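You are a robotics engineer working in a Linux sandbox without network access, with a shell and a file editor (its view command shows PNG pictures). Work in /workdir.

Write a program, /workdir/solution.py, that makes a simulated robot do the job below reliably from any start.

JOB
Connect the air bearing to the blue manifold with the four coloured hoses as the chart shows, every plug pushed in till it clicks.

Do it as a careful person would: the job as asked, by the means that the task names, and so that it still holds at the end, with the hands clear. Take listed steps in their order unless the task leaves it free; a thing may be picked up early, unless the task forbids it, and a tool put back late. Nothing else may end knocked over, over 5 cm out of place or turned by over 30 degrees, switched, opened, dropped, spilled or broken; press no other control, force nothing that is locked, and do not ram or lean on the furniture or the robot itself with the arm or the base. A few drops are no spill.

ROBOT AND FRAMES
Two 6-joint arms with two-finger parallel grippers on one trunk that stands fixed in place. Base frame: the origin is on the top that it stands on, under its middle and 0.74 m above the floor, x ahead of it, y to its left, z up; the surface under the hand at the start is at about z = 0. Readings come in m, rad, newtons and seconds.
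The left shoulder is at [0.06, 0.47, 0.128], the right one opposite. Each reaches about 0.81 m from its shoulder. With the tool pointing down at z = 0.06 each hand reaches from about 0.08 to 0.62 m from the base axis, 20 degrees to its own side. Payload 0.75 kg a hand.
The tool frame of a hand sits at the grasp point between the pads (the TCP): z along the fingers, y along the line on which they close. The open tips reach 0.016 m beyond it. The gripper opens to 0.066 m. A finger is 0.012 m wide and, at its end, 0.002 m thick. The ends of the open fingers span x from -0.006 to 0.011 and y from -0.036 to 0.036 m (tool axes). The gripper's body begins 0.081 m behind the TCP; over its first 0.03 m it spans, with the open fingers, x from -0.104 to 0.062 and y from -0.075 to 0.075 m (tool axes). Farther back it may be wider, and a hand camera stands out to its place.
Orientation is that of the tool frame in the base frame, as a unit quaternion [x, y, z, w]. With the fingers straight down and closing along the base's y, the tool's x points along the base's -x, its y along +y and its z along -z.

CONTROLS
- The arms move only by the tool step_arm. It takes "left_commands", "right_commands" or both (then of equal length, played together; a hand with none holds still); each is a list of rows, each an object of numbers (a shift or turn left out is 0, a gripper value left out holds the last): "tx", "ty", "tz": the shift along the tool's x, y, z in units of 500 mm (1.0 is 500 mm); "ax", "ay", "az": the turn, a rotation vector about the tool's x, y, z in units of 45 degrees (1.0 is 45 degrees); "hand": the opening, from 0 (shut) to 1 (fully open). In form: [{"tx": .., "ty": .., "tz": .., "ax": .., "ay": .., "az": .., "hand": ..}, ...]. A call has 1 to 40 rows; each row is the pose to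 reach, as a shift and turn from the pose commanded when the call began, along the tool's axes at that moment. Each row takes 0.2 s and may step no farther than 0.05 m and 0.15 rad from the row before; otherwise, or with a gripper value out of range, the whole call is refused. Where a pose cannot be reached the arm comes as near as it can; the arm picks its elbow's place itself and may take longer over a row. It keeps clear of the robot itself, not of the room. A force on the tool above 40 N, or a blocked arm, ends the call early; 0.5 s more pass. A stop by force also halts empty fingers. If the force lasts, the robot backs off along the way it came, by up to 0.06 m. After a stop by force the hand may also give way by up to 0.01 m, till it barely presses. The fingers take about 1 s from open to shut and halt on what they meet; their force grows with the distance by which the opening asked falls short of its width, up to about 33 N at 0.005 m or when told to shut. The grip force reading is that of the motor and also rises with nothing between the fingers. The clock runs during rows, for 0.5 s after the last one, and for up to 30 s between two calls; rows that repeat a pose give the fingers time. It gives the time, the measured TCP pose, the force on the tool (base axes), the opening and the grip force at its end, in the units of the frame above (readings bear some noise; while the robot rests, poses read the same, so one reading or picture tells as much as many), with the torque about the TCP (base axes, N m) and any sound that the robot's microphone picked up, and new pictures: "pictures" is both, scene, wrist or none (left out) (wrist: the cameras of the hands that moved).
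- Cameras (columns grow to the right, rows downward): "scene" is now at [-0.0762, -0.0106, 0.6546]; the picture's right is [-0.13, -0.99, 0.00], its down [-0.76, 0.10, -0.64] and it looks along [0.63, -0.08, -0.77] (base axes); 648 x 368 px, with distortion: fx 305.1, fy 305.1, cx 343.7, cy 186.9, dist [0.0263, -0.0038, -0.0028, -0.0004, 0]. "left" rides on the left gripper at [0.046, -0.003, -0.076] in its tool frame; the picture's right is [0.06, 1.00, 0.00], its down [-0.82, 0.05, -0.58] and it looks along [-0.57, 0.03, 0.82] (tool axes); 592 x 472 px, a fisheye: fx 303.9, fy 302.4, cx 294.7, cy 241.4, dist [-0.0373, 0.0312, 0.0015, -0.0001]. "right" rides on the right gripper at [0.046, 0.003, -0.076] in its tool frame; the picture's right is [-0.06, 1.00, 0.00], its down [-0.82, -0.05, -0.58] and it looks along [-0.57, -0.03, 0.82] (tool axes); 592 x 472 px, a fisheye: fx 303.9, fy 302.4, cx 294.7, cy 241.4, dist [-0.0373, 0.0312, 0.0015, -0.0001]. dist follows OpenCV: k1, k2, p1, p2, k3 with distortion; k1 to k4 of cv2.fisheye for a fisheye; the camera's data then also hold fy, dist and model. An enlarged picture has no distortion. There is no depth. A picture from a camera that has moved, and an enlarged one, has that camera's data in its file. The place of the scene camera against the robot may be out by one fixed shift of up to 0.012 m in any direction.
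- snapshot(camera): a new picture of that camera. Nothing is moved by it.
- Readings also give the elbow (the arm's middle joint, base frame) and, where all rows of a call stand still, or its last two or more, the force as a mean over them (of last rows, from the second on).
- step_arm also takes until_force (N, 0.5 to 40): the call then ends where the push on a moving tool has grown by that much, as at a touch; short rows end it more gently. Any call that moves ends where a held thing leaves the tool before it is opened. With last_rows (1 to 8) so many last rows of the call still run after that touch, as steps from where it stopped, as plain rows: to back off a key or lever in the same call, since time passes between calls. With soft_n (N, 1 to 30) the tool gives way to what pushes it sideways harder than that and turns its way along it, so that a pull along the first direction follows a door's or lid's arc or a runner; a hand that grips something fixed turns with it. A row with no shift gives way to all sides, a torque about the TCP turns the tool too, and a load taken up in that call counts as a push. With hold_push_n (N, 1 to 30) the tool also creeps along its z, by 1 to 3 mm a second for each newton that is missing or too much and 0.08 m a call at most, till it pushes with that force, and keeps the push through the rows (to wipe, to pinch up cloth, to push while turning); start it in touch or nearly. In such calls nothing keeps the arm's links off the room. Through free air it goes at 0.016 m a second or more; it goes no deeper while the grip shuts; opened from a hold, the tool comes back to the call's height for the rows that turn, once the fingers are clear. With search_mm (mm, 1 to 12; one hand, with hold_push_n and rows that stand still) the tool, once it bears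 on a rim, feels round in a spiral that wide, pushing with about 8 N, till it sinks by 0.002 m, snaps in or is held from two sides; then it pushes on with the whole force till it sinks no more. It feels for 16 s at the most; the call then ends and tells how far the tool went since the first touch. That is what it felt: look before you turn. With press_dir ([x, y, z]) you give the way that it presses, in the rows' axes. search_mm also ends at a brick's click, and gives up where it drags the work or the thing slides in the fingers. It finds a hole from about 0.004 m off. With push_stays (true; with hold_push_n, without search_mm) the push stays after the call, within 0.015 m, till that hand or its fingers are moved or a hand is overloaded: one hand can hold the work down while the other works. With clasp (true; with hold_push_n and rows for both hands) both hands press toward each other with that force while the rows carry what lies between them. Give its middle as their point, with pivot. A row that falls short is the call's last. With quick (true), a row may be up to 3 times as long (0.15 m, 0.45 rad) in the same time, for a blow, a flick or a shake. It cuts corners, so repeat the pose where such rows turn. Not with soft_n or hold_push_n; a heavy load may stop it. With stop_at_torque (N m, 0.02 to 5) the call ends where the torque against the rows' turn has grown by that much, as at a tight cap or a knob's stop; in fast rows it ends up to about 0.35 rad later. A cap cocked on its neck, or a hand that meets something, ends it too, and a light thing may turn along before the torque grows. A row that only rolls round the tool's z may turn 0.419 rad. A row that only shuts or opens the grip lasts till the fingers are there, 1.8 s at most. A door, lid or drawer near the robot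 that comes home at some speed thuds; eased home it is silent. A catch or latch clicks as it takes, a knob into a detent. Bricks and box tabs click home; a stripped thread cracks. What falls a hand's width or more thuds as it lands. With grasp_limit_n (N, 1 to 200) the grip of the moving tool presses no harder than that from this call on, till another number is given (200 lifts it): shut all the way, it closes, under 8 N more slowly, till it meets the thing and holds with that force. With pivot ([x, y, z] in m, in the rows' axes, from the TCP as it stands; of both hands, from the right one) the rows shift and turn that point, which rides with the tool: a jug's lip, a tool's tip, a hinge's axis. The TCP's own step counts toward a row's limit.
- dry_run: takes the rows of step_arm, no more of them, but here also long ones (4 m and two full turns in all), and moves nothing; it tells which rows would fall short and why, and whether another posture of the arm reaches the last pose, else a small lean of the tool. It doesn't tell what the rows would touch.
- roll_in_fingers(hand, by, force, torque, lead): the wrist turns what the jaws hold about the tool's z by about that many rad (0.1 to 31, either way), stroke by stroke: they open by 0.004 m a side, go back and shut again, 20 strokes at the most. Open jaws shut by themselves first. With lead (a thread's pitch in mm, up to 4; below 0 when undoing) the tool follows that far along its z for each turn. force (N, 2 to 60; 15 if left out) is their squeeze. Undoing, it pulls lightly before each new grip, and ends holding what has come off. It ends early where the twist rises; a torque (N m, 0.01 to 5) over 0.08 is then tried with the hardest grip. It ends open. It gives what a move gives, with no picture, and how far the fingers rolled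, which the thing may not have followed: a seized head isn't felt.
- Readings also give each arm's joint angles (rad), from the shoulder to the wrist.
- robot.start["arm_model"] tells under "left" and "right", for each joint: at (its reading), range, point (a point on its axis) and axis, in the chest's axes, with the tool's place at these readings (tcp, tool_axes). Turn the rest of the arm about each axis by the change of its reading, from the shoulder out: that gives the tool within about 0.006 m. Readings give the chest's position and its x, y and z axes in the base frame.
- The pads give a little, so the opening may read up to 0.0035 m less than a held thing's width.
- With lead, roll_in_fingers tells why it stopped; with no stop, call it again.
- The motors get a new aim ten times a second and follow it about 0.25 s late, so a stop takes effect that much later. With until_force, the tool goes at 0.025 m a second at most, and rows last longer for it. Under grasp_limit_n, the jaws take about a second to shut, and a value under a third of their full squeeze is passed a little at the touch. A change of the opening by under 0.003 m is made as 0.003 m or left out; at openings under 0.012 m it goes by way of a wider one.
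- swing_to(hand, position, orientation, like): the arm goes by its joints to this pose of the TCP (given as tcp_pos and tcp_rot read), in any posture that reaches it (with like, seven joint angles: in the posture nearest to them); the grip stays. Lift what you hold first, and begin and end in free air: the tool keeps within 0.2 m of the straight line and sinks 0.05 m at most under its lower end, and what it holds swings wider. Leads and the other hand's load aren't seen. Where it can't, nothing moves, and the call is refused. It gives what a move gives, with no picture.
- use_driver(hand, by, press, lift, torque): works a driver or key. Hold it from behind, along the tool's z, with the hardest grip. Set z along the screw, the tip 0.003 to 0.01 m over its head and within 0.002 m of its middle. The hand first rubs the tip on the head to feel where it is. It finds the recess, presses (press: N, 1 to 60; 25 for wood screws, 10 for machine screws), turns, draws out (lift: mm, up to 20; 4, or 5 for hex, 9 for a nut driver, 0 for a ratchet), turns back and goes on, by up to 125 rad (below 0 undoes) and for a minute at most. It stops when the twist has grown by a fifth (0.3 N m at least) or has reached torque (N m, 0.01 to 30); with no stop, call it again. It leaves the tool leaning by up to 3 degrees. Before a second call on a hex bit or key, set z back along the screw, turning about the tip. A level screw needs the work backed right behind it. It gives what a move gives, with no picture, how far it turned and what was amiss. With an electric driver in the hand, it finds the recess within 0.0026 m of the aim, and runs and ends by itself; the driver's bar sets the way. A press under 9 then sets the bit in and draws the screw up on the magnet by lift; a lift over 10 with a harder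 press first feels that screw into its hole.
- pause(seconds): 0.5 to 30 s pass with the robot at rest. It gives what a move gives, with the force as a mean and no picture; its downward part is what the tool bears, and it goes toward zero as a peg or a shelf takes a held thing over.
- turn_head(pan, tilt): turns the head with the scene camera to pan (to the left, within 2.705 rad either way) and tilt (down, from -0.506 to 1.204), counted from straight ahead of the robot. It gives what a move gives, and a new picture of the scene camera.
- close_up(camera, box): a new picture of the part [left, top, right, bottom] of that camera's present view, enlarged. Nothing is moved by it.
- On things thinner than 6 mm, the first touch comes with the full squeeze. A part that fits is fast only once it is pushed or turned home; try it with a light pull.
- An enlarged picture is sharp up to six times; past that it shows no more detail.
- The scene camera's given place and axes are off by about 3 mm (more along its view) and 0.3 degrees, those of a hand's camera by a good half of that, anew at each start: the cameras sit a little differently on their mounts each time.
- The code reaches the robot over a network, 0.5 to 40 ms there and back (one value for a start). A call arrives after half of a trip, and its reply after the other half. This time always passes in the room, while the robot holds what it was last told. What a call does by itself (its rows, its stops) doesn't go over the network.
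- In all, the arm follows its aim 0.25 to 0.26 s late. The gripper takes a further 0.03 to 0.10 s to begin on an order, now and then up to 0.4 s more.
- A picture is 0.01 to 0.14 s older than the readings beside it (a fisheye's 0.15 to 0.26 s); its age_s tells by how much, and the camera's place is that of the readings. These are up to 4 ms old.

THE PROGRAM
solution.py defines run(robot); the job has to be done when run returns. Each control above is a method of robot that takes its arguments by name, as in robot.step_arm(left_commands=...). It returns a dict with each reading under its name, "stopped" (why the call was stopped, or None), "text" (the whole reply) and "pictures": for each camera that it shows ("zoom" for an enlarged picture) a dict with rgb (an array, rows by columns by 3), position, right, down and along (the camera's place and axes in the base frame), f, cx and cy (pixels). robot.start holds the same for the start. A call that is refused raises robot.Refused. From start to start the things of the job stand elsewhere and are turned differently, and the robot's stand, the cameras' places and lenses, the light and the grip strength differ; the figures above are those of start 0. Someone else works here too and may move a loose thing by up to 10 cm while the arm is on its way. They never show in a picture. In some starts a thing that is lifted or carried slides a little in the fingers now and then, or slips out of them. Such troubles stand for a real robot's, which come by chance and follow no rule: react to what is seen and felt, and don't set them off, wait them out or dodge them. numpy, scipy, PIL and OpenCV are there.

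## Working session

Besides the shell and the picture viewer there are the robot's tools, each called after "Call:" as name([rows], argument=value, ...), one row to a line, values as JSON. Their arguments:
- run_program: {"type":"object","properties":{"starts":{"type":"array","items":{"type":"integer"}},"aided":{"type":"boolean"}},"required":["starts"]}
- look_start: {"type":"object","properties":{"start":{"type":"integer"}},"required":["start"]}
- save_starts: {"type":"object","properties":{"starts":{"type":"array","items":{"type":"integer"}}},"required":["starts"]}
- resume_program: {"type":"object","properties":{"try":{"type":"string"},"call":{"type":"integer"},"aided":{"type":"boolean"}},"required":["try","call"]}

Start 0 reads:
time_s: 0.0
left_tcp_pos: [0.3479, 0.0557, 0.2295]
left_tcp_rot: [0.004, 1.0, 0.007, -0.005]
left_ft_force: [1.3, -1.1, -0.1]
left_moment: [0.03, -0.01, 0.04]
left_opening: 0.066
left_finger_force: 0.0
left_joint angles: [0.963, 0.616, 0.0, 0.648, 0.0, 1.895, 0.956]
left_elbow: [0.187, 0.288, 0.338]
right_tcp_pos: [0.3114, -0.1649, 0.2306]
right_tcp_rot: [-0.003, 1.0, -0.005, -0.006]
right_ft_force: [1.3, -0.4, 0.8]
right_moment: [-0.02, 0.03, -0.02]
right_opening: 0.066
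right_finger_force: 0.0
right_joint angles: [0.88, 0.133, 0.0, 1.395, 0.003, 1.63, 0.874]
right_elbow: [0.1229, -0.394, 0.4169]
chest position: [0.0, 0.0, 0.1281]
chest axes: [[1.0, 0.0, 0.0], [0.0, 1.0, 0.0], [0.0, 0.0, 1.0]]
head pan, tilt: [-0.126, 0.878]
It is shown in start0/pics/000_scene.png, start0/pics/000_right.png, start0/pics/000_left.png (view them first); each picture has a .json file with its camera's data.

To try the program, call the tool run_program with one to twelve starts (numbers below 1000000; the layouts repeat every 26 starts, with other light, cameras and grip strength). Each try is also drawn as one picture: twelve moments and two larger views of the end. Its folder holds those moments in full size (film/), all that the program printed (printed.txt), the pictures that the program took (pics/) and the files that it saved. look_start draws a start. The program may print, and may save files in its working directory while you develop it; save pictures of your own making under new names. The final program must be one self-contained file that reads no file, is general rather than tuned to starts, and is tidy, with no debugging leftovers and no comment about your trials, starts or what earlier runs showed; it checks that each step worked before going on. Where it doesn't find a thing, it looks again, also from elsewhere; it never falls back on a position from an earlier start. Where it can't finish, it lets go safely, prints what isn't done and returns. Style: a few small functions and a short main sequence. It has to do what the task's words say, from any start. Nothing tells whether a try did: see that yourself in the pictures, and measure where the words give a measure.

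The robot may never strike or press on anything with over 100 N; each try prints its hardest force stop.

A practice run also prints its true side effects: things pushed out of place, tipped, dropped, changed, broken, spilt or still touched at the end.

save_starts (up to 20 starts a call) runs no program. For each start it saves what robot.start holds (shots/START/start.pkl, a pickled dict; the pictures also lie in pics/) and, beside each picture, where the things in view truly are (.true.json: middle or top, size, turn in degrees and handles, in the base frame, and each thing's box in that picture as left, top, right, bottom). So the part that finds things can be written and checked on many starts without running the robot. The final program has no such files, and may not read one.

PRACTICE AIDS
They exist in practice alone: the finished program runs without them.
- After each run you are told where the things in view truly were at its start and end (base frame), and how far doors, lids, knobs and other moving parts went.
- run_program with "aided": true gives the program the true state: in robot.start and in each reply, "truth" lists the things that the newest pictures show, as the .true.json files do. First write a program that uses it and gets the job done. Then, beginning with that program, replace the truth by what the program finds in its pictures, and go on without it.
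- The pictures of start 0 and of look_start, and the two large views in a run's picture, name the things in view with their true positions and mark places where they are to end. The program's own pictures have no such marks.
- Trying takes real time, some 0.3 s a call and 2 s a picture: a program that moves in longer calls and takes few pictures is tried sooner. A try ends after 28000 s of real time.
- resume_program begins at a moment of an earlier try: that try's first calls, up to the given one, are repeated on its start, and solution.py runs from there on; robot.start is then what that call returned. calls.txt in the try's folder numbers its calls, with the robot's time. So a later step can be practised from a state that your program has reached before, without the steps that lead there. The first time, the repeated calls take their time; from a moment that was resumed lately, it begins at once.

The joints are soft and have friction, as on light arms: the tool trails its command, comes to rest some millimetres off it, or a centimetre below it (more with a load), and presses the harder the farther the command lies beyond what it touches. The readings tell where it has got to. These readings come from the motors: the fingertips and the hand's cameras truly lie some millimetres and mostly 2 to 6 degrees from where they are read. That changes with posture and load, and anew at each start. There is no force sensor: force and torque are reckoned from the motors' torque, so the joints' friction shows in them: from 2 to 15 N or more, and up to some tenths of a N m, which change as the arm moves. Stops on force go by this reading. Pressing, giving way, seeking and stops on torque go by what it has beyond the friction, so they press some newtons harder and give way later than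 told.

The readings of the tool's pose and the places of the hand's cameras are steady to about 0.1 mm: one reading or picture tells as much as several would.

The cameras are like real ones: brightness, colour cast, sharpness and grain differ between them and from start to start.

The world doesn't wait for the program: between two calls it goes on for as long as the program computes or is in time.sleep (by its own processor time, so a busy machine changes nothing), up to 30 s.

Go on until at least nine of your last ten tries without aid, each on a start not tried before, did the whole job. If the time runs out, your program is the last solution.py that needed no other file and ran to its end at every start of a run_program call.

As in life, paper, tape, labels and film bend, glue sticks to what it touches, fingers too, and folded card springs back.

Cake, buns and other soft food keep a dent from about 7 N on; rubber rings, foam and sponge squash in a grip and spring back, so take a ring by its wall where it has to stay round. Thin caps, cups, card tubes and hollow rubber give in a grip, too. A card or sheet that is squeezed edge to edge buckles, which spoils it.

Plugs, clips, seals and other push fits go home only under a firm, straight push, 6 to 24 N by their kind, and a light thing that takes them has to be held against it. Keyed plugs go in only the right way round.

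```bash
cd /workdir; ls -laR . | head -50; nproc; free -g; python3 -c "import cv2, scipy, numpy; print(cv2.__version__, scipy.__version__, numpy.__version__)"; cat start0/pics/*.json
```

```text
.:
total 16
drwxr-xr-x  4 agent agent 4096 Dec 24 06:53 .
drwxr-xr-x 22 root  root  4096 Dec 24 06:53 ..
drwxr-xr-x  2 agent agent 4096 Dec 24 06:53 pics
drwxr-xr-x  3 agent agent 4096 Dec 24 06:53 start0

./pics:
total 8
drwxr-xr-x 2 agent agent 4096 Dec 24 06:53 .
drwxr-xr-x 4 agent agent 4096 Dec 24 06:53 ..

./start0:
total 12
drwxr-xr-x 3 agent agent 4096 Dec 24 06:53 .
drwxr-xr-x 4 agent agent 4096 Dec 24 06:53 ..
drwxr-xr-x 2 agent agent 4096 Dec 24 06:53 pics

./start0/pics:
total 1100
drwxr-xr-x 2 agent agent   4096 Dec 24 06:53 .
drwxr-xr-x 3 agent agent   4096 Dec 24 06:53 ..
-rw-r--r-- 1 agent agent    274 Jan  1  1970 000_left.json
-rw-r--r-- 1 agent agent 361649 Jan  1  1970 000_left.png
-rw-r--r-- 1 agent agent    278 Jan  1  1970 000_right.json
-rw-r--r-- 1 agent agent 423284 Jan  1  1970 000_right.png
-rw-r--r-- 1 agent agent    280 Jan  1  1970 000_scene.json
-rw-r--r-- 1 agent agent 312090 Jan  1  1970 000_scene.png
2
               total        used        free      shared  buff/cache   available
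Mem:               3           0           3           0           0           3
Swap:              0           0           0
4.12.0 1.16.1 2.3.5
{"position": [0.3024, 0.0531, 0.3074], "right": [-0.0519, 0.9985, 0.0162], "down": [0.8238, 0.0337, 0.566], "along": [0.5645, 0.0427, -0.8243], "f": 303.9, "cx": 294.7, "cy": 241.4, "fy": 302.4, "dist": [-0.0373, 0.0312, 0.0015, -0.0001], "model": "fisheye", "age_s": 0.229}{"position": [0.2664, -0.1617, 0.3075], "right": [0.0547, 0.9985, -0.0104], "down": [0.8247, -0.0394, 0.5642], "along": [0.5629, -0.0395, -0.8256], "f": 303.9, "cx": 294.7, "cy": 241.4, "fy": 302.4, "dist": [-0.0373, 0.0312, 0.0015, -0.0001], "model": "fisheye", "age_s": 0.218}{"position": [-0.0762, -0.0106, 0.6546], "right": [-0.1256, -0.9921, 0.0], "down": [-0.7629, 0.0966, -0.6392], "along": [0.6342, -0.0803, -0.769], "f": 305.1, "cx": 343.7, "cy": 186.9, "fy": 305.1, "dist": [0.0263, -0.0038, -0.0028, -0.0004, 0], "model": "radial", "age_s": 0.034}
```

View /workdir/start0/pics/000_scene.png

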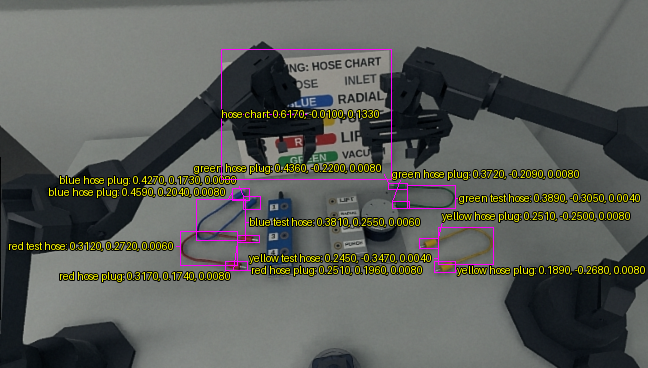

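View /workdir/start0/pics/000_right.png

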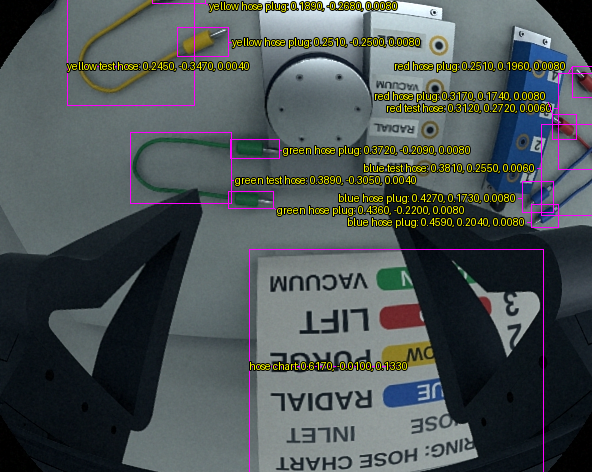

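View /workdir/start0/pics/000_left.png

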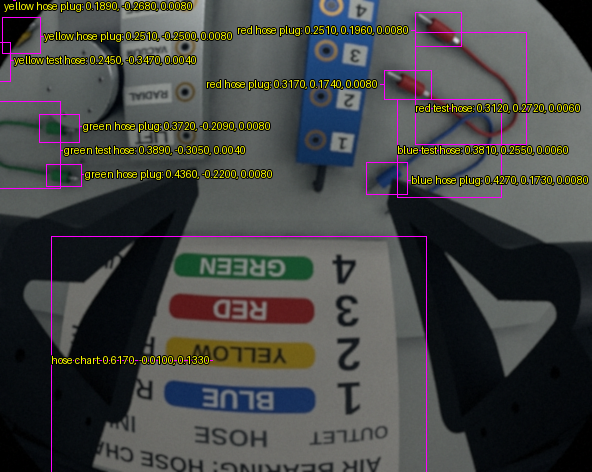

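Call:
save_starts(starts=[0,1,2,3,4,5,6,7,8,9,10,11,12])

```text
shots/0: start.pkl, pics/000_scene.true.json, pics/000_right.true.json, pics/000_left.true.json
shots/1: start.pkl, pics/000_scene.true.json, pics/000_right.true.json, pics/000_left.true.json
shots/2: start.pkl, pics/000_scene.true.json, pics/000_right.true.json, pics/000_left.true.json
shots/3: start.pkl, pics/000_scene.true.json, pics/000_right.true.json, pics/000_left.true.json
shots/4: start.pkl, pics/000_scene.true.json, pics/000_right.true.json, pics/000_left.true.json
shots/5: start.pkl, pics/000_scene.true.json, pics/000_right.true.json, pics/000_left.true.json
shots/6: start.pkl, pics/000_scene.true.json, pics/000_right.true.json, pics/000_left.true.json
shots/7: start.pkl, pics/000_scene.true.json, pics/000_right.true.json, pics/000_left.true.json
shots/8: start.pkl, pics/000_scene.true.json, pics/000_right.true.json, pics/000_left.true.json
shots/9: start.pkl, pics/000_scene.true.json, pics/000_right.true.json, pics/000_left.true.json
shots/10: start.pkl, pics/000_scene.true.json, pics/000_right.true.json, pics/000_left.true.json
shots/11: start.pkl, pics/000_scene.true.json, pics/000_right.true.json, pics/000_left.true.json
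shots/12: start.pkl, pics/000_scene.true.json, pics/000_right.true.json, pics/000_left.true.json
```

Call:
look_start(start=1)

```text
time_s: 0.0
left_tcp_pos: [0.2796, 0.069, 0.2751]
left_tcp_rot: [0.003, 1.0, 0.007, -0.003]
left_ft_force: [1.2, 0.6, 0.3]
left_moment: [-0.03, 0.0, 0.0]
left_opening: 0.066
left_finger_force: 0.1
left_joint angles: [1.07, 0.419, 0.0, 0.822, 0.0, 1.916, 1.063]
left_elbow: [0.1452, 0.3149, 0.378]
right_tcp_pos: [0.3463, -0.233, 0.2314]
right_tcp_rot: [0.001, 1.0, -0.006, -0.005]
right_ft_force: [0.4, 0.7, 0.0]
right_moment: [0.02, -0.03, 0.02]
right_opening: 0.066
right_finger_force: 0.1
right_joint angles: [0.691, 0.052, 0.0, 1.497, -0.002, 1.609, 0.693]
right_elbow: [0.118, -0.4221, 0.4248]
chest position: [-0.0, 0.0001, 0.128]
chest axes: [[1.0, -0.0002, 0.0], [0.0002, 1.0, 0.0], [0.0, 0.0, 1.0]]
head pan, tilt: [0.037, 1.148]
pictures: runs/002_start1/pics/000_scene.png, runs/002_start1/pics/000_right.png, runs/002_start1/pics/000_left.png
```

Call:
save_starts(starts=[13,14,15,16,17,18,19,20,21,22,23,24,25])

```text
shots/13: start.pkl, pics/000_scene.true.json, pics/000_right.true.json, pics/000_left.true.json
shots/14: start.pkl, pics/000_scene.true.json, pics/000_right.true.json, pics/000_left.true.json
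shots/15: start.pkl, pics/000_scene.true.json, pics/000_right.true.json, pics/000_left.true.json
shots/16: start.pkl, pics/000_scene.true.json, pics/000_right.true.json, pics/000_left.true.json
shots/17: start.pkl, pics/000_scene.true.json, pics/000_right.true.json, pics/000_left.true.json
shots/18: start.pkl, pics/000_scene.true.json, pics/000_right.true.json, pics/000_left.true.json
shots/19: start.pkl, pics/000_scene.true.json, pics/000_right.true.json, pics/000_left.true.json
shots/20: start.pkl, pics/000_scene.true.json, pics/000_right.true.json, pics/000_left.true.json
shots/21: start.pkl, pics/000_scene.true.json, pics/000_right.true.json, pics/000_left.true.json
shots/22: start.pkl, pics/000_scene.true.json, pics/000_right.true.json, pics/000_left.true.json
shots/23: start.pkl, pics/000_scene.true.json, pics/000_right.true.json, pics/000_left.true.json
shots/24: start.pkl, pics/000_scene.true.json, pics/000_right.true.json, pics/000_left.true.json
shots/25: start.pkl, pics/000_scene.true.json, pics/000_right.true.json, pics/000_left.true.json
```

```bash
cd /workdir; ls shots/0 shots/0/pics; cat shots/0/pics/000_scene.true.json; python3 -c "
import pickle
s=pickle.load(open('shots/0/start.pkl','rb'))
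for k,v in s.items():
    if k=='pictures':
        for c,p in v.items(): print(c,{a:(b if a!='rgb' else b.shape) for a,b in p.items()})
    else: print(k,v)
"; pip list 2>/dev/null; fc-list | head
```

```text
shots/0:
pics
start.pkl

shots/0/pics:
000_left.json
000_left.png
000_left.true.json
000_right.json
000_right.png
000_right.true.json
000_scene.json
000_scene.png
000_scene.true.json
{"time_s": 0.0, "things": [{"name": "blue test hose", "centre": [0.381, 0.255, 0.006], "corners": [[0.444, 0.223, 0.008], [0.367, 0.301, 0.003], [0.33, 0.271, 0.008], [0.41, 0.189, 0.009]], "top_z": 0.009, "box": [196, 199, 245, 240]}, {"name": "blue hose plug", "centre": [0.427, 0.173, 0.008], "size": [0.016, 0.016, 0.051], "yaw": 36.0, "tilt": 88, "foot_top_z": [-0.002, 0.018], "box": [243, 196, 260, 209]}, {"name": "blue hose plug", "centre": [0.459, 0.204, 0.008], "size": [0.016, 0.016, 0.051], "yaw": 37.0, "tilt": 90, "foot_top_z": [-0.001, 0.017], "box": [232, 188, 249, 200]}, {"name": "yellow test hose", "centre": [0.245, -0.347, 0.004], "corners": [[0.275, -0.387, 0.003], [0.257, -0.273, 0.008], [0.196, -0.29, 0.008], [0.233, -0.399, 0.003]], "top_z": 0.008, "box": [438, 227, 493, 264]}, {"name": "yellow hose plug", "centre": [0.189, -0.268, 0.008], "size": [0.016, 0.016, 0.051], "yaw": -167.0, "tilt": 90, "foot_top_z": [0.0, 0.016], "box": [434, 261, 455, 272]}, {"name": "yellow hose plug", "centre": [0.251, -0.25, 0.008], "size": [0.016, 0.016, 0.051], "yaw": 20.0, "tilt": 90, "foot_top_z": [0.0, 0.016], "box": [419, 238, 438, 248]}, {"name": "red test hose", "centre": [0.312, 0.272, 0.006], "corners": [[0.349, 0.301, 0.008], [0.302, 0.324, 0.005], [0.259, 0.218, 0.008], [0.324, 0.197, 0.008]], "top_z": 0.008, "box": [180, 231, 237, 265]}, {"name": "red hose plug", "centre":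 [0.251, 0.196, 0.008], "size": [0.016, 0.016, 0.051], "yaw": 161.0, "tilt": 90, "foot_top_z": [-0.001, 0.017], "box": [225, 261, 247, 270]}, {"name": "red hose plug", "centre": [0.317, 0.174, 0.008], "size": [0.016, 0.016, 0.051], "yaw": 164.0, "tilt": 90, "foot_top_z": [-0.001, 0.017], "box": [237, 235, 259, 242]}, {"name": "green test hose", "centre": [0.389, -0.305, 0.004], "corners": [[0.432, -0.244, 0.008], [0.368, -0.233, 0.008], [0.362, -0.348, 0.003], [0.401, -0.359, 0.003]], "top_z": 0.008, "box": [407, 185, 455, 208]}, {"name": "green hose plug", "centre": [0.372, -0.209, 0.008], "size": [0.016, 0.016, 0.051], "yaw": 161.0, "tilt": 90, "foot_top_z": [0.0, 0.016], "box": [392, 201, 409, 208]}, {"name": "green hose plug", "centre": [0.436, -0.22, 0.008], "size": [0.016, 0.016, 0.051], "yaw": 163.0, "tilt": 90, "foot_top_z": [0.0, 0.016], "box": [388, 183, 407, 189]}, {"name": "hose chart", "centre": [0.617, -0.01, 0.133], "size": [0.42, 0.193, 0.265], "yaw": -88.0, "tilt": 0, "foot_top_z": [0.0, 0.265], "box": [221, 49, 391, 179]}]}stopped None
text time_s: 0.0
left_tcp_pos: [0.3479, 0.0557, 0.2295]
left_tcp_rot: [0.004, 1.0, 0.007, -0.005]
left_ft_force: [1.3, -1.1, -0.1]
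left_moment: [0.03, -0.01, 0.04]
left_opening: 0.066
left_finger_force: 0.0
left_joint angles: [0.963, 0.616, 0.0, 0.648, 0.0, 1.895, 0.956]
left_elbow: [0.187, 0.288, 0.338]
right_tcp_pos: [0.3114, -0.1649, 0.2306]
right_tcp_rot: [-0.003, 1.0, -0.005, -0.006]
right_ft_force: [1.3, -0.4, 0.8]
right_moment: [-0.02, 0.03, -0.02]
right_opening: 0.066
right_finger_force: 0.0
right_joint angles: [0.88, 0.133, 0.0, 1.395, 0.003, 1.63, 0.874]
right_elbow: [0.1229, -0.394, 0.4169]
chest position: [0.0, 0.0, 0.1281]
chest axes: [[1.0, 0.0, 0.0], [0.0, 1.0, 0.0], [0.0, 0.0, 1.0]]
head pan, tilt: [-0.126, 0.878]
time_s 0.0
left_tcp_pos [0.3479, 0.0557, 0.2295]
left_tcp_rot [0.004, 1.0, 0.007, -0.005]
left_ft_force [1.3, -1.1, -0.1]
left_moment [0.03, -0.01, 0.04]
left_opening 0.066
left_finger_force 0.0
left_joint angles [0.963, 0.616, 0.0, 0.648, 0.0, 1.895, 0.956]
left_elbow [0.187, 0.288, 0.338]
right_tcp_pos [0.3114, -0.1649, 0.2306]
right_tcp_rot [-0.003, 1.0, -0.005, -0.006]
right_ft_force [1.3, -0.4, 0.8]
right_moment [-0.02, 0.03, -0.02]
right_opening 0.066
right_finger_force 0.0
right_joint angles [0.88, 0.133, 0.0, 1.395, 0.003, 1.63, 0.874]
right_elbow [0.1229, -0.394, 0.4169]
chest position [0.0, 0.0, 0.1281]
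chest axes [[1.0, 0.0, 0.0], [0.0, 1.0, 0.0], [0.0, 0.0, 1.0]]
head pan, tilt [-0.126, 0.878]
scene {'position': array([-0.0762, -0.0106,  0.6546]), 'right': array([-0.1256, -0.9921,  0.    ]), 'down': array([-0.7629,  0.0966, -0.6392]), 'along': array([ 0.6342, -0.0803, -0.769 ]), 'f': 305.1, 'cx': 343.7, 'cy': 186.9, 'fy': 305.1, 'dist': array([ 0.0263, -0.0038, -0.0028, -0.0004,  0.    ]), 'model': 'radial', 'age_s': 0.034, 'rgb': (368, 648, 3)}
right {'position': array([ 0.2664, -0.1617,  0.3075]), 'right': array([ 0.0547,  0.9985, -0.0104]), 'down': array([ 0.8247, -0.0394,  0.5642]), 'along': array([ 0.5629, -0.0395, -0.8256]), 'f': 303.9, 'cx': 294.7, 'cy': 241.4, 'fy': 302.4, 'dist': array([-0.0373,  0.0312,  0.0015, -0.0001]), 'model': 'fisheye', 'age_s': 0.218, 'rgb': (472, 592, 3)}
left {'position': array([0.3024, 0.0531, 0.3074]), 'right': array([-0.0519,  0.9985,  0.0162]), 'down': array([0.8238, 0.0337, 0.566 ]), 'along': array([ 0.5645,  0.0427, -0.8243]), 'f': 303.9, 'cx': 294.7, 'cy': 241.4, 'fy': 302.4, 'dist': array([-0.0373,  0.0312,  0.0015, -0.0001]), 'model': 'fisheye', 'age_s': 0.229, 'rgb': (472, 592, 3)}
arm_model {'left': {'at': [0.9636, 0.6161, 0.0, 0.64752, 0.00087, 1.89578, 0.95609], 'range': [[-3.05433, 3.05433], [-1.81514, 1.22173], [0.0, 0.0], [0.03491, 3.10669], [-3.05433, 3.05433], [-1.8326, 2.19911], [-3.05433, 3.05433]], 'point': [[0.06, 0.47, -0.048], [0.06, 0.47, 0.0], [0.06, 0.47, 0.0], [0.1867, 0.2877, 0.2105], [0.2954, 0.1312, 0.2709], [0.3498, 0.0529, 0.3012], [0.3487, 0.0544, 0.1964]], 'axis': [[0.0, 0.0, -1.0], [0.8212, 0.5706, 0.0], [0.0, 0.0, 0.0], [0.8212, 0.5706, 0.0], [-0.5439, 0.7828, -0.3024], [0.8213, 0.5704, -0.0008], [0.0108, -0.0141, 0.9998]], 'slides': [False, False, False, False, False, False, False], 'tcp': [0.3478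, 0.0557, 0.1015], 'tool_axes': [[-0.9999, 0.0068, 0.0101], [0.0069, 0.9999, 0.0141], [-0.01, 0.0141, -0.9999]]}, 'right': {'at': [0.88052, 0.13317, 0.0, 1.39452, 0.00297, 1.63049, 0.87389], 'range': [[-3.05433, 3.05433], [-1.81514, 1.22173], [0.0, 0.0], [0.03491, 3.10669], [-3.05433, 3.05433], [-1.8326, 2.19911], [-3.05433, 3.05433]], 'point': [[0.06, -0.47, -0.048], [0.06, -0.47, 0.0], [0.06, -0.47, 0.0], [0.1229, -0.3938, 0.2895], [0.2502, -0.2397, 0.2981], [0.3138, -0.1627, 0.3024], [0.3125, -0.1638, 0.1977]], 'axis': [[0.0, 0.0, 1.0], [-0.771, 0.6368, 0.0], [0.0, 0.0, 0.0], [-0.771, 0.6368, 0.0], [0.6362, 0.7703, 0.0431], [-0.7711, 0.6367, 0.0029], [-0.0128, -0.011, -0.9999]], 'slides': [False, False, False, False, False, False, False], 'tcp': [0.3113, -0.1649, 0.1027], 'tool_axes': [[-0.9999, -0.0058, 0.0121], [-0.006, 0.9999, -0.0109], [-0.012, -0.011, -0.9999]]}}bash: fc-list: command not found
```

View /workdir/runs/002_start1/pics/000_scene.png

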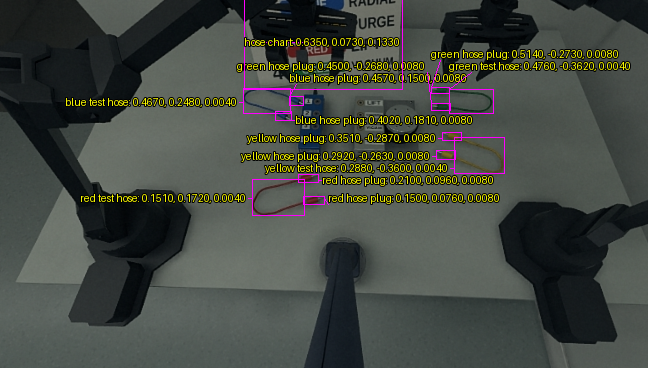

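```bash
cd /workdir; mkdir -p tmp; cat > mont.py <<'E'
import cv2, numpy as np, sys
def mont(ims, cols, out, scale=1.0, labels=None):
    ims=[cv2.resize(i,None,fx=scale,fy=scale,interpolation=cv2.INTER_AREA if scale<1 else cv2.INTER_CUBIC) if scale!=1 else i.copy() for i in ims]
    ims=[i if i.ndim==3 else cv2.cvtColor(i,cv2.COLOR_GRAY2BGR) for i in ims]
    h=max(i.shape[0] for i in ims); w=max(i.shape[1] for i in ims)
    rows=(len(ims)+cols-1)//cols
    M=np.zeros((rows*h,cols*w,3),np.uint8)
    for k,i in enumerate(ims):
        if labels is not None: cv2.putText(i,str(labels[k]),(3,14),0,0.5,(0,255,255),1)
        M[k//cols*h:k//cols*h+i.shape[0],k%cols*w:k%cols*w+i.shape[1]]=i
    cv2.imwrite(out,M)
if __name__=='__main__':
    out,cols,scale=sys.argv[1],int(sys.argv[2]),float(sys.argv[3])
    fs=sys.argv[4:]
    mont([cv2.imread(f) for f in fs],cols,out,scale,[f.split('/')[-1][:-4] for f in fs])
E
python3 -c "
from mont import *
for a,r in enumerate([range(0,9),range(9,18),range(18,26)]):
    mont([cv2.imread(f'shots/{i}/pics/000_scene.png') for i in r],3,f'tmp/m{a}.png',1,list(r))
import json,pickle
for i in range(26):
    s=pickle.load(open(f'shots/{i}/start.pkl','rb'))
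    T={}
    for c in ['scene','left','right']:
        for t in json.load(open(f'shots/{i}/pics/000_{c}.true.json'))['things']:
            T[(t['name'],tuple(t['centre']))]=t
    print(i, s['left_tcp_pos'], s['right_tcp_pos'], s['head pan, tilt'], s['pictures']['scene']['position'])
    print('   ', '; '.join(f\"{k[0].replace(' hose plug','').replace(' test hose','H')} {k[1][0]:.3f},{k[1][1]:.3f} {t.get('yaw','')}\" for k,t in sorted(T.items())))
"
```

```text
0 [0.3479, 0.0557, 0.2295] [0.3114, -0.1649, 0.2306] [-0.126, 0.878] [-0.0762 -0.0106  0.6546]
    blue 0.427,0.173 36.0; blue 0.459,0.204 37.0; blueH 0.381,0.255 ; green 0.372,-0.209 161.0; green 0.436,-0.220 163.0; greenH 0.389,-0.305 ; hose chart 0.617,-0.010 -88.0; red 0.251,0.196 161.0; red 0.317,0.174 164.0; redH 0.312,0.272 ; yellow 0.189,-0.268 -167.0; yellow 0.251,-0.250 20.0; yellowH 0.245,-0.347 
1 [0.2796, 0.069, 0.2751] [0.3463, -0.233, 0.2314] [0.037, 1.148] [-0.0955  0.0023  0.6342]
    blue 0.402,0.181 146.0; blue 0.457,0.150 150.0; blueH 0.467,0.248 ; green 0.450,-0.268 172.0; green 0.514,-0.273 169.0; greenH 0.476,-0.362 ; hose chart 0.635,0.073 -80.0; red 0.150,0.076 19.0; red 0.210,0.096 -163.0; redH 0.151,0.172 ; yellow 0.292,-0.263 155.0; yellow 0.351,-0.287 -17.0; yellowH 0.288,-0.360 
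2 [0.3951, 0.4694, 0.2031] [0.3191, -0.3122, 0.3179] [-0.188, 0.908] [-0.079  -0.0155  0.6519]
    blue 0.439,0.129 160.0; blue 0.503,0.121 172.0; blueH 0.482,0.216 ; green 0.352,-0.342 171.0; green 0.416,-0.347 168.0; greenH 0.376,-0.436 ; hose chart 0.640,-0.221 -89.0; red 0.234,0.126 10.0; red 0.297,0.136 -172.0; redH 0.250,0.221 ; yellow 0.221,-0.373 -157.0; yellow 0.279,-0.345 31.0; yellowH 0.290,-0.441 
3 [0.2818, 0.062, 0.268] [0.3091, -0.1702, 0.2313] [-0.162, 0.972] [-0.0829 -0.0126  0.6469]
    blue 0.334,0.213 160.0; blue 0.398,0.204 171.0; blueH 0.378,0.299 ; green 0.367,-0.266 -173.0; green 0.430,-0.254 -176.0; greenH 0.416,-0.349 ; hose chart 0.580,0.006 -85.0; red 0.203,0.210 33.0; red 0.257,0.244 -150.0; redH 0.182,0.305 ; yellow 0.256,-0.262 177.0; yellow 0.320,-0.262 4.0; yellowH 0.287,-0.353 
4 [0.3156, 0.1579, 0.2307] [0.3351, -0.1083, 0.2304] [0.098, 0.876] [-0.0759  0.0083  0.6547]
    blue 0.436,0.230 174.0; blue 0.500,0.237 -175.0; blueH 0.457,0.324 ; green 0.424,-0.231 -152.0; green 0.478,-0.198 -155.0; greenH 0.499,-0.292 ; hose chart 0.650,0.021 -86.0; red 0.161,0.265 -30.0; red 0.216,0.232 148.0; redH 0.234,0.327 ; yellow 0.199,-0.157 -148.0; yellow 0.250,-0.120 8.0; yellowH 0.278,-0.213 
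5 [0.3433, 0.0776, 0.2297] [0.2918, -0.1994, 0.3117] [-0.246, 1.073] [-0.0915 -0.0172  0.6393]
    blue 0.361,0.200 153.0; blue 0.423,0.184 164.0; blueH 0.416,0.281 ; green 0.287,-0.220 144.0; green 0.340,-0.255 140.0; greenH 0.272,-0.318 ; hose chart 0.522,-0.088 -93.0; red 0.090,0.213 -15.0; red 0.152,0.196 163.0; redH 0.145,0.292 ; yellow 0.162,-0.312 -172.0; yellow 0.224,-0.300 11.0; yellowH 0.210,-0.396 
6 [0.3372, 0.1016, 0.2303] [0.3421, -0.2394, 0.2574] [0.15, 1.136] [-0.0951  0.0098  0.635 ]
    blue 0.330,0.239 -170.0; blue 0.389,0.264 -158.0; blueH 0.324,0.336 ; green 0.422,-0.267 165.0; green 0.485,-0.280 162.0; greenH 0.435,-0.363 ; hose chart 0.568,0.005 -83.0; red 0.137,0.194 22.0; red 0.196,0.218 -160.0; redH 0.133,0.291 ; yellow 0.129,-0.152 154.0; yellow 0.189,-0.176 -19.0; yellowH 0.123,-0.248 
7 [0.3971, 0.4697, 0.3046] [0.2991, -0.2926, 0.3097] [-0.374, 0.967] [-0.087  -0.0286  0.6472]
    blue 0.354,0.134 145.0; blue 0.413,0.109 156.0; blueH 0.418,0.206 ; green 0.400,-0.306 161.0; green 0.463,-0.294 -177.0; greenH 0.447,-0.390 ; hose chart 0.608,-0.078 -91.0; red 0.105,0.077 -29.0; red 0.160,0.045 149.0; redH 0.178,0.140 ; yellow 0.230,-0.414 168.0; yellow 0.293,-0.424 -4.0; yellowH 0.248,-0.509 
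8 [0.3966, 0.4703, 0.2781] [0.3284, -0.2589, 0.2828] [-0.098, 1.066] [-0.0892 -0.007   0.6398]
    blue 0.300,0.188 142.0; blue 0.358,0.160 153.0; blueH 0.369,0.256 ; green 0.320,-0.268 174.0; green 0.384,-0.270 171.0; greenH 0.349,-0.361 ; hose chart 0.529,-0.030 -92.0; red 0.128,0.029 -37.0; red 0.180,-0.013 -28.0; redH 0.220,0.053 ; yellow 0.081,-0.210 178.0; yellow 0.144,-0.208 6.0; yellowH 0.115,-0.300 
9 [0.2773, 0.079, 0.2692] [0.3146, -0.16, 0.2638] [0.091, 1.058] [-0.0885  0.0066  0.6404]
    blue 0.365,0.238 166.0; blue 0.429,0.236 177.0; blueH 0.399,0.328 ; green 0.284,-0.240 144.0; green 0.338,-0.274 142.0; greenH 0.263,-0.335 ; hose chart 0.587,-0.017 -87.0; red 0.158,0.210 16.0; red 0.220,0.226 -166.0; redH 0.165,0.306 ; yellow 0.154,-0.208 179.0; yellow 0.218,-0.205 17.0; yellowH 0.189,-0.297 
10 [0.3335, 0.1155, 0.2617] [0.3367, -0.104, 0.2304] [0.204, 1.009] [-0.0861  0.0154  0.6439]
    blue 0.230,0.233 141.0; blue 0.287,0.205 152.0; blueH 0.300,0.301 ; green 0.292,-0.205 -169.0; green 0.354,-0.188 -172.0; greenH 0.347,-0.285 ; hose chart 0.506,0.005 -86.0; red 0.044,0.210 -26.0; red 0.101,0.181 152.0; redH 0.114,0.277 ; yellow 0.158,-0.263 -162.0; yellow 0.217,-0.240 26.0; yellowH 0.221,-0.337 
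11 [0.3966, 0.4711, 0.2775] [0.3775, -0.3919, 0.2834] [-0.534, 0.955] [-0.0917 -0.0404  0.6482]
    blue 0.394,0.054 158.0; blue 0.457,0.044 169.0; blueH 0.440,0.139 ; green 0.425,-0.416 164.0; green 0.487,-0.429 161.0; greenH 0.437,-0.512 ; hose chart 0.664,-0.234 -89.0; red 0.254,0.024 19.0; red 0.315,0.044 -163.0; redH 0.256,0.121 ; yellow 0.257,-0.413 149.0; yellow 0.313,-0.443 -24.0; yellowH 0.242,-0.508 
12 [0.3969, 0.4701, 0.2872] [0.3317, -0.3119, 0.2927] [-0.407, 1.175] [-0.1027 -0.0248  0.6325]
    blue 0.323,0.127 -178.0; blue 0.385,0.143 -166.0; blueH 0.331,0.223 ; green 0.315,-0.305 149.0; green 0.372,-0.334 146.0; greenH 0.302,-0.401 ; hose chart 0.544,-0.062 -95.0; red 0.160,0.163 -31.0; red 0.214,0.130 147.0; redH 0.234,0.224 ; yellow 0.075,-0.228 -152.0; yellow 0.129,-0.194 36.0; yellowH 0.150,-0.289 
13 [0.2877, 0.0119, 0.2297] [0.2988, -0.2931, 0.3503] [0.028, 1.155] [-0.096   0.0018  0.6337]
    blue 0.303,0.190 168.0; blue 0.367,0.191 180.0; blueH 0.334,0.282 ; green 0.348,-0.311 174.0; green 0.412,-0.314 170.0; greenH 0.376,-0.404 ; hose chart 0.504,0.002 -92.0; red 0.080,0.126 -26.0; red 0.137,0.097 152.0; redH 0.149,0.193 ; yellow 0.087,-0.179 159.0; yellow 0.148,-0.199 -14.0; yellowH 0.088,-0.276 
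14 [0.315, 0.158, 0.2314] [0.3153, -0.1579, 0.2315] [-0.187, 1.201] [-0.1008 -0.0113  0.631 ]
    blue 0.358,0.254 161.0; blue 0.422,0.247 173.0; blueH 0.400,0.342 ; green 0.245,-0.180 166.0; green 0.308,-0.192 163.0; greenH 0.260,-0.276 ; hose chart 0.479,-0.041 -85.0; red 0.231,0.207 30.0; red 0.287,0.239 -152.0; redH 0.214,0.302 ; yellow 0.122,-0.216 140.0; yellow 0.174,-0.254 -33.0; yellowH 0.093,-0.308 
15 [0.3428, 0.0833, 0.2618] [0.3415, -0.2398, 0.2319] [0.009, 1.08] [-8.980e-02  6.000e-04  6.389e-01]
    blue 0.344,0.236 150.0; blue 0.405,0.217 161.0; blueH 0.401,0.314 ; green 0.234,-0.220 -179.0; green 0.298,-0.216 137.0; greenH 0.273,-0.309 ; hose chart 0.505,-0.105 -89.0; red 0.072,0.216 -11.0; red 0.135,0.203 167.0; redH 0.122,0.299 ; yellow 0.084,-0.199 -156.0; yellow 0.141,-0.171 31.0; yellowH 0.153,-0.267 
16 [0.2848, 0.0448, 0.2647] [0.3013, -0.1837, 0.2562] [-0.038, 1.082] [-0.0901 -0.0026  0.6386]
    blue 0.354,0.215 137.0; blue 0.409,0.183 149.0; blueH 0.427,0.278 ; green 0.343,-0.333 -155.0; green 0.399,-0.303 -158.0; greenH 0.415,-0.398 ; hose chart 0.588,-0.058 -91.0; red 0.100,0.164 16.0; red 0.162,0.181 -167.0; redH 0.107,0.261 ; yellow 0.132,-0.181 138.0; yellow 0.182,-0.221 -35.0; yellowH 0.099,-0.272 
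17 [0.2887, -0.0007, 0.226] [0.3298, -0.3743, 0.275] [-0.515, 1.201] [-0.1076 -0.0297  0.631 ]
    blue 0.319,0.124 143.0; blue 0.377,0.097 154.0; blueH 0.387,0.194 ; green 0.321,-0.329 151.0; green 0.378,-0.357 147.0; greenH 0.310,-0.426 ; hose chart 0.562,-0.024 -92.0; red 0.135,0.073 39.0; red 0.185,0.113 -143.0; redH 0.103,0.164 ; yellow 0.081,-0.174 139.0; yellow 0.132,-0.213 -33.0; yellowH 0.051,-0.265 
18 [0.2845, 0.0505, 0.2696] [0.2906, -0.2009, 0.2944] [-0.105, 1.025] [-0.0861 -0.0077  0.6428]
    blue 0.329,0.150 -145.0; blue 0.388,0.203 -136.0; blueH 0.298,0.245 ; green 0.437,-0.240 180.0; green 0.501,-0.237 176.0; greenH 0.474,-0.330 ; hose chart 0.586,0.092 -98.0; red 0.193,0.226 -169.0; red 0.219,0.217 177.0; redH 0.216,0.306 ; yellow 0.187,-0.306 -175.0; yellow 0.251,-0.297 12.0; yellowH 0.232,-0.392 
19 [0.3969, 0.4707, 0.2775] [0.34, -0.4355, 0.2828] [-0.452, 0.976] [-0.09   -0.0341  0.6466]
    blue 0.364,0.056 -178.0; blue 0.426,0.072 -167.0; blueH 0.372,0.153 ; green 0.337,-0.406 -176.0; green 0.401,-0.397 -179.0; greenH 0.382,-0.492 ; hose chart 0.582,-0.124 -91.0; red 0.124,0.032 -32.0; red 0.178,-0.003 146.0; redH 0.200,0.092 ; yellow 0.222,-0.421 -155.0; yellow 0.278,-0.391 33.0; yellowH 0.293,-0.486 
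20 [0.3969, 0.4699, 0.2826] [0.2912, -0.3725, 0.2892] [-0.309, 1.028] [-0.0895 -0.0226  0.6426]
    blue 0.334,0.076 -169.0; blue 0.393,0.101 -158.0; blueH 0.327,0.172 ; green 0.341,-0.429 174.0; green 0.405,-0.431 171.0; greenH 0.370,-0.521 ; hose chart 0.560,-0.155 -85.0; red 0.150,-0.019 31.0; red 0.206,0.013 -151.0; redH 0.131,0.075 ; yellow 0.220,-0.371 168.0; yellow 0.284,-0.380 -5.0; yellowH 0.238,-0.466 
21 [0.2878, 0.0173, 0.2293] [0.3982, -0.3366, 0.2639] [-0.232, 1.152] [-0.0974 -0.0148  0.6339]
    blue 0.343,0.101 170.0; blue 0.407,0.104 -179.0; blueH 0.371,0.194 ; green 0.337,-0.318 172.0; green 0.401,-0.323 169.0; greenH 0.363,-0.412 ; hose chart 0.565,-0.130 -93.0; red 0.094,0.142 -1.0; red 0.158,0.139 176.0; redH 0.130,0.232 ; yellow 0.199,-0.327 177.0; yellow 0.263,-0.327 4.0; yellowH 0.231,-0.418 
22 [0.286, 0.0334, 0.2698] [0.3732, -0.3214, 0.2805] [0.03, 1.176] [-0.0977  0.0019  0.6324]
    blue 0.354,0.144 -163.0; blue 0.409,0.176 -151.0; blueH 0.336,0.239 ; green 0.299,-0.266 139.0; green 0.350,-0.305 136.0; greenH 0.269,-0.358 ; hose chart 0.516,-0.096 -89.0; red 0.167,0.196 11.0; red 0.230,0.208 -171.0; redH 0.181,0.292 ; yellow 0.085,-0.173 145.0; yellow 0.140,-0.207 -22.0; yellowH 0.064,-0.267 
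23 [0.2879, 0.0109, 0.2293] [0.3119, -0.2784, 0.2578] [0.045, 1.091] [-0.0908  0.0032  0.6381]
    blue 0.312,0.184 163.0; blue 0.376,0.178 174.0; blueH 0.351,0.272 ; green 0.298,-0.329 -170.0; green 0.360,-0.314 -174.0; greenH 0.350,-0.410 ; hose chart 0.533,-0.049 -93.0; red 0.062,0.125 37.0; red 0.113,0.163 -145.0; redH 0.033,0.217 ; yellow 0.160,-0.308 -148.0; yellow 0.212,-0.270 40.0; yellowH 0.239,-0.364 
24 [0.3955, 0.4698, 0.2035] [0.284, -0.3073, 0.3179] [-0.412, 1.159] [-0.1016 -0.0256  0.6335]
    blue 0.383,0.042 -169.0; blue 0.441,0.067 -158.0; blueH 0.375,0.138 ; green 0.345,-0.361 160.0; green 0.408,-0.374 162.0; greenH 0.359,-0.457 ; hose chart 0.555,-0.203 -87.0; red 0.180,0.037 17.0; red 0.241,0.055 -165.0; redH 0.185,0.134 ; yellow 0.196,-0.390 -170.0; yellow 0.258,-0.376 17.0; yellowH 0.247,-0.472 
25 [0.3459, 0.0661, 0.2298] [0.324, -0.2637, 0.2655] [-0.023, 1.014] [-0.0848 -0.0017  0.6436]
    blue 0.317,0.121 167.0; blue 0.381,0.120 179.0; blueH 0.349,0.212 ; green 0.458,-0.314 -149.0; green 0.510,-0.277 -152.0; greenH 0.537,-0.370 ; hose chart 0.570,-0.007 -98.0; red 0.189,0.141 -28.0; red 0.246,0.111 150.0; redH 0.261,0.206 ; yellow 0.253,-0.306 -177.0; yellow 0.317,-0.299 10.0; yellowH 0.294,-0.394 
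```

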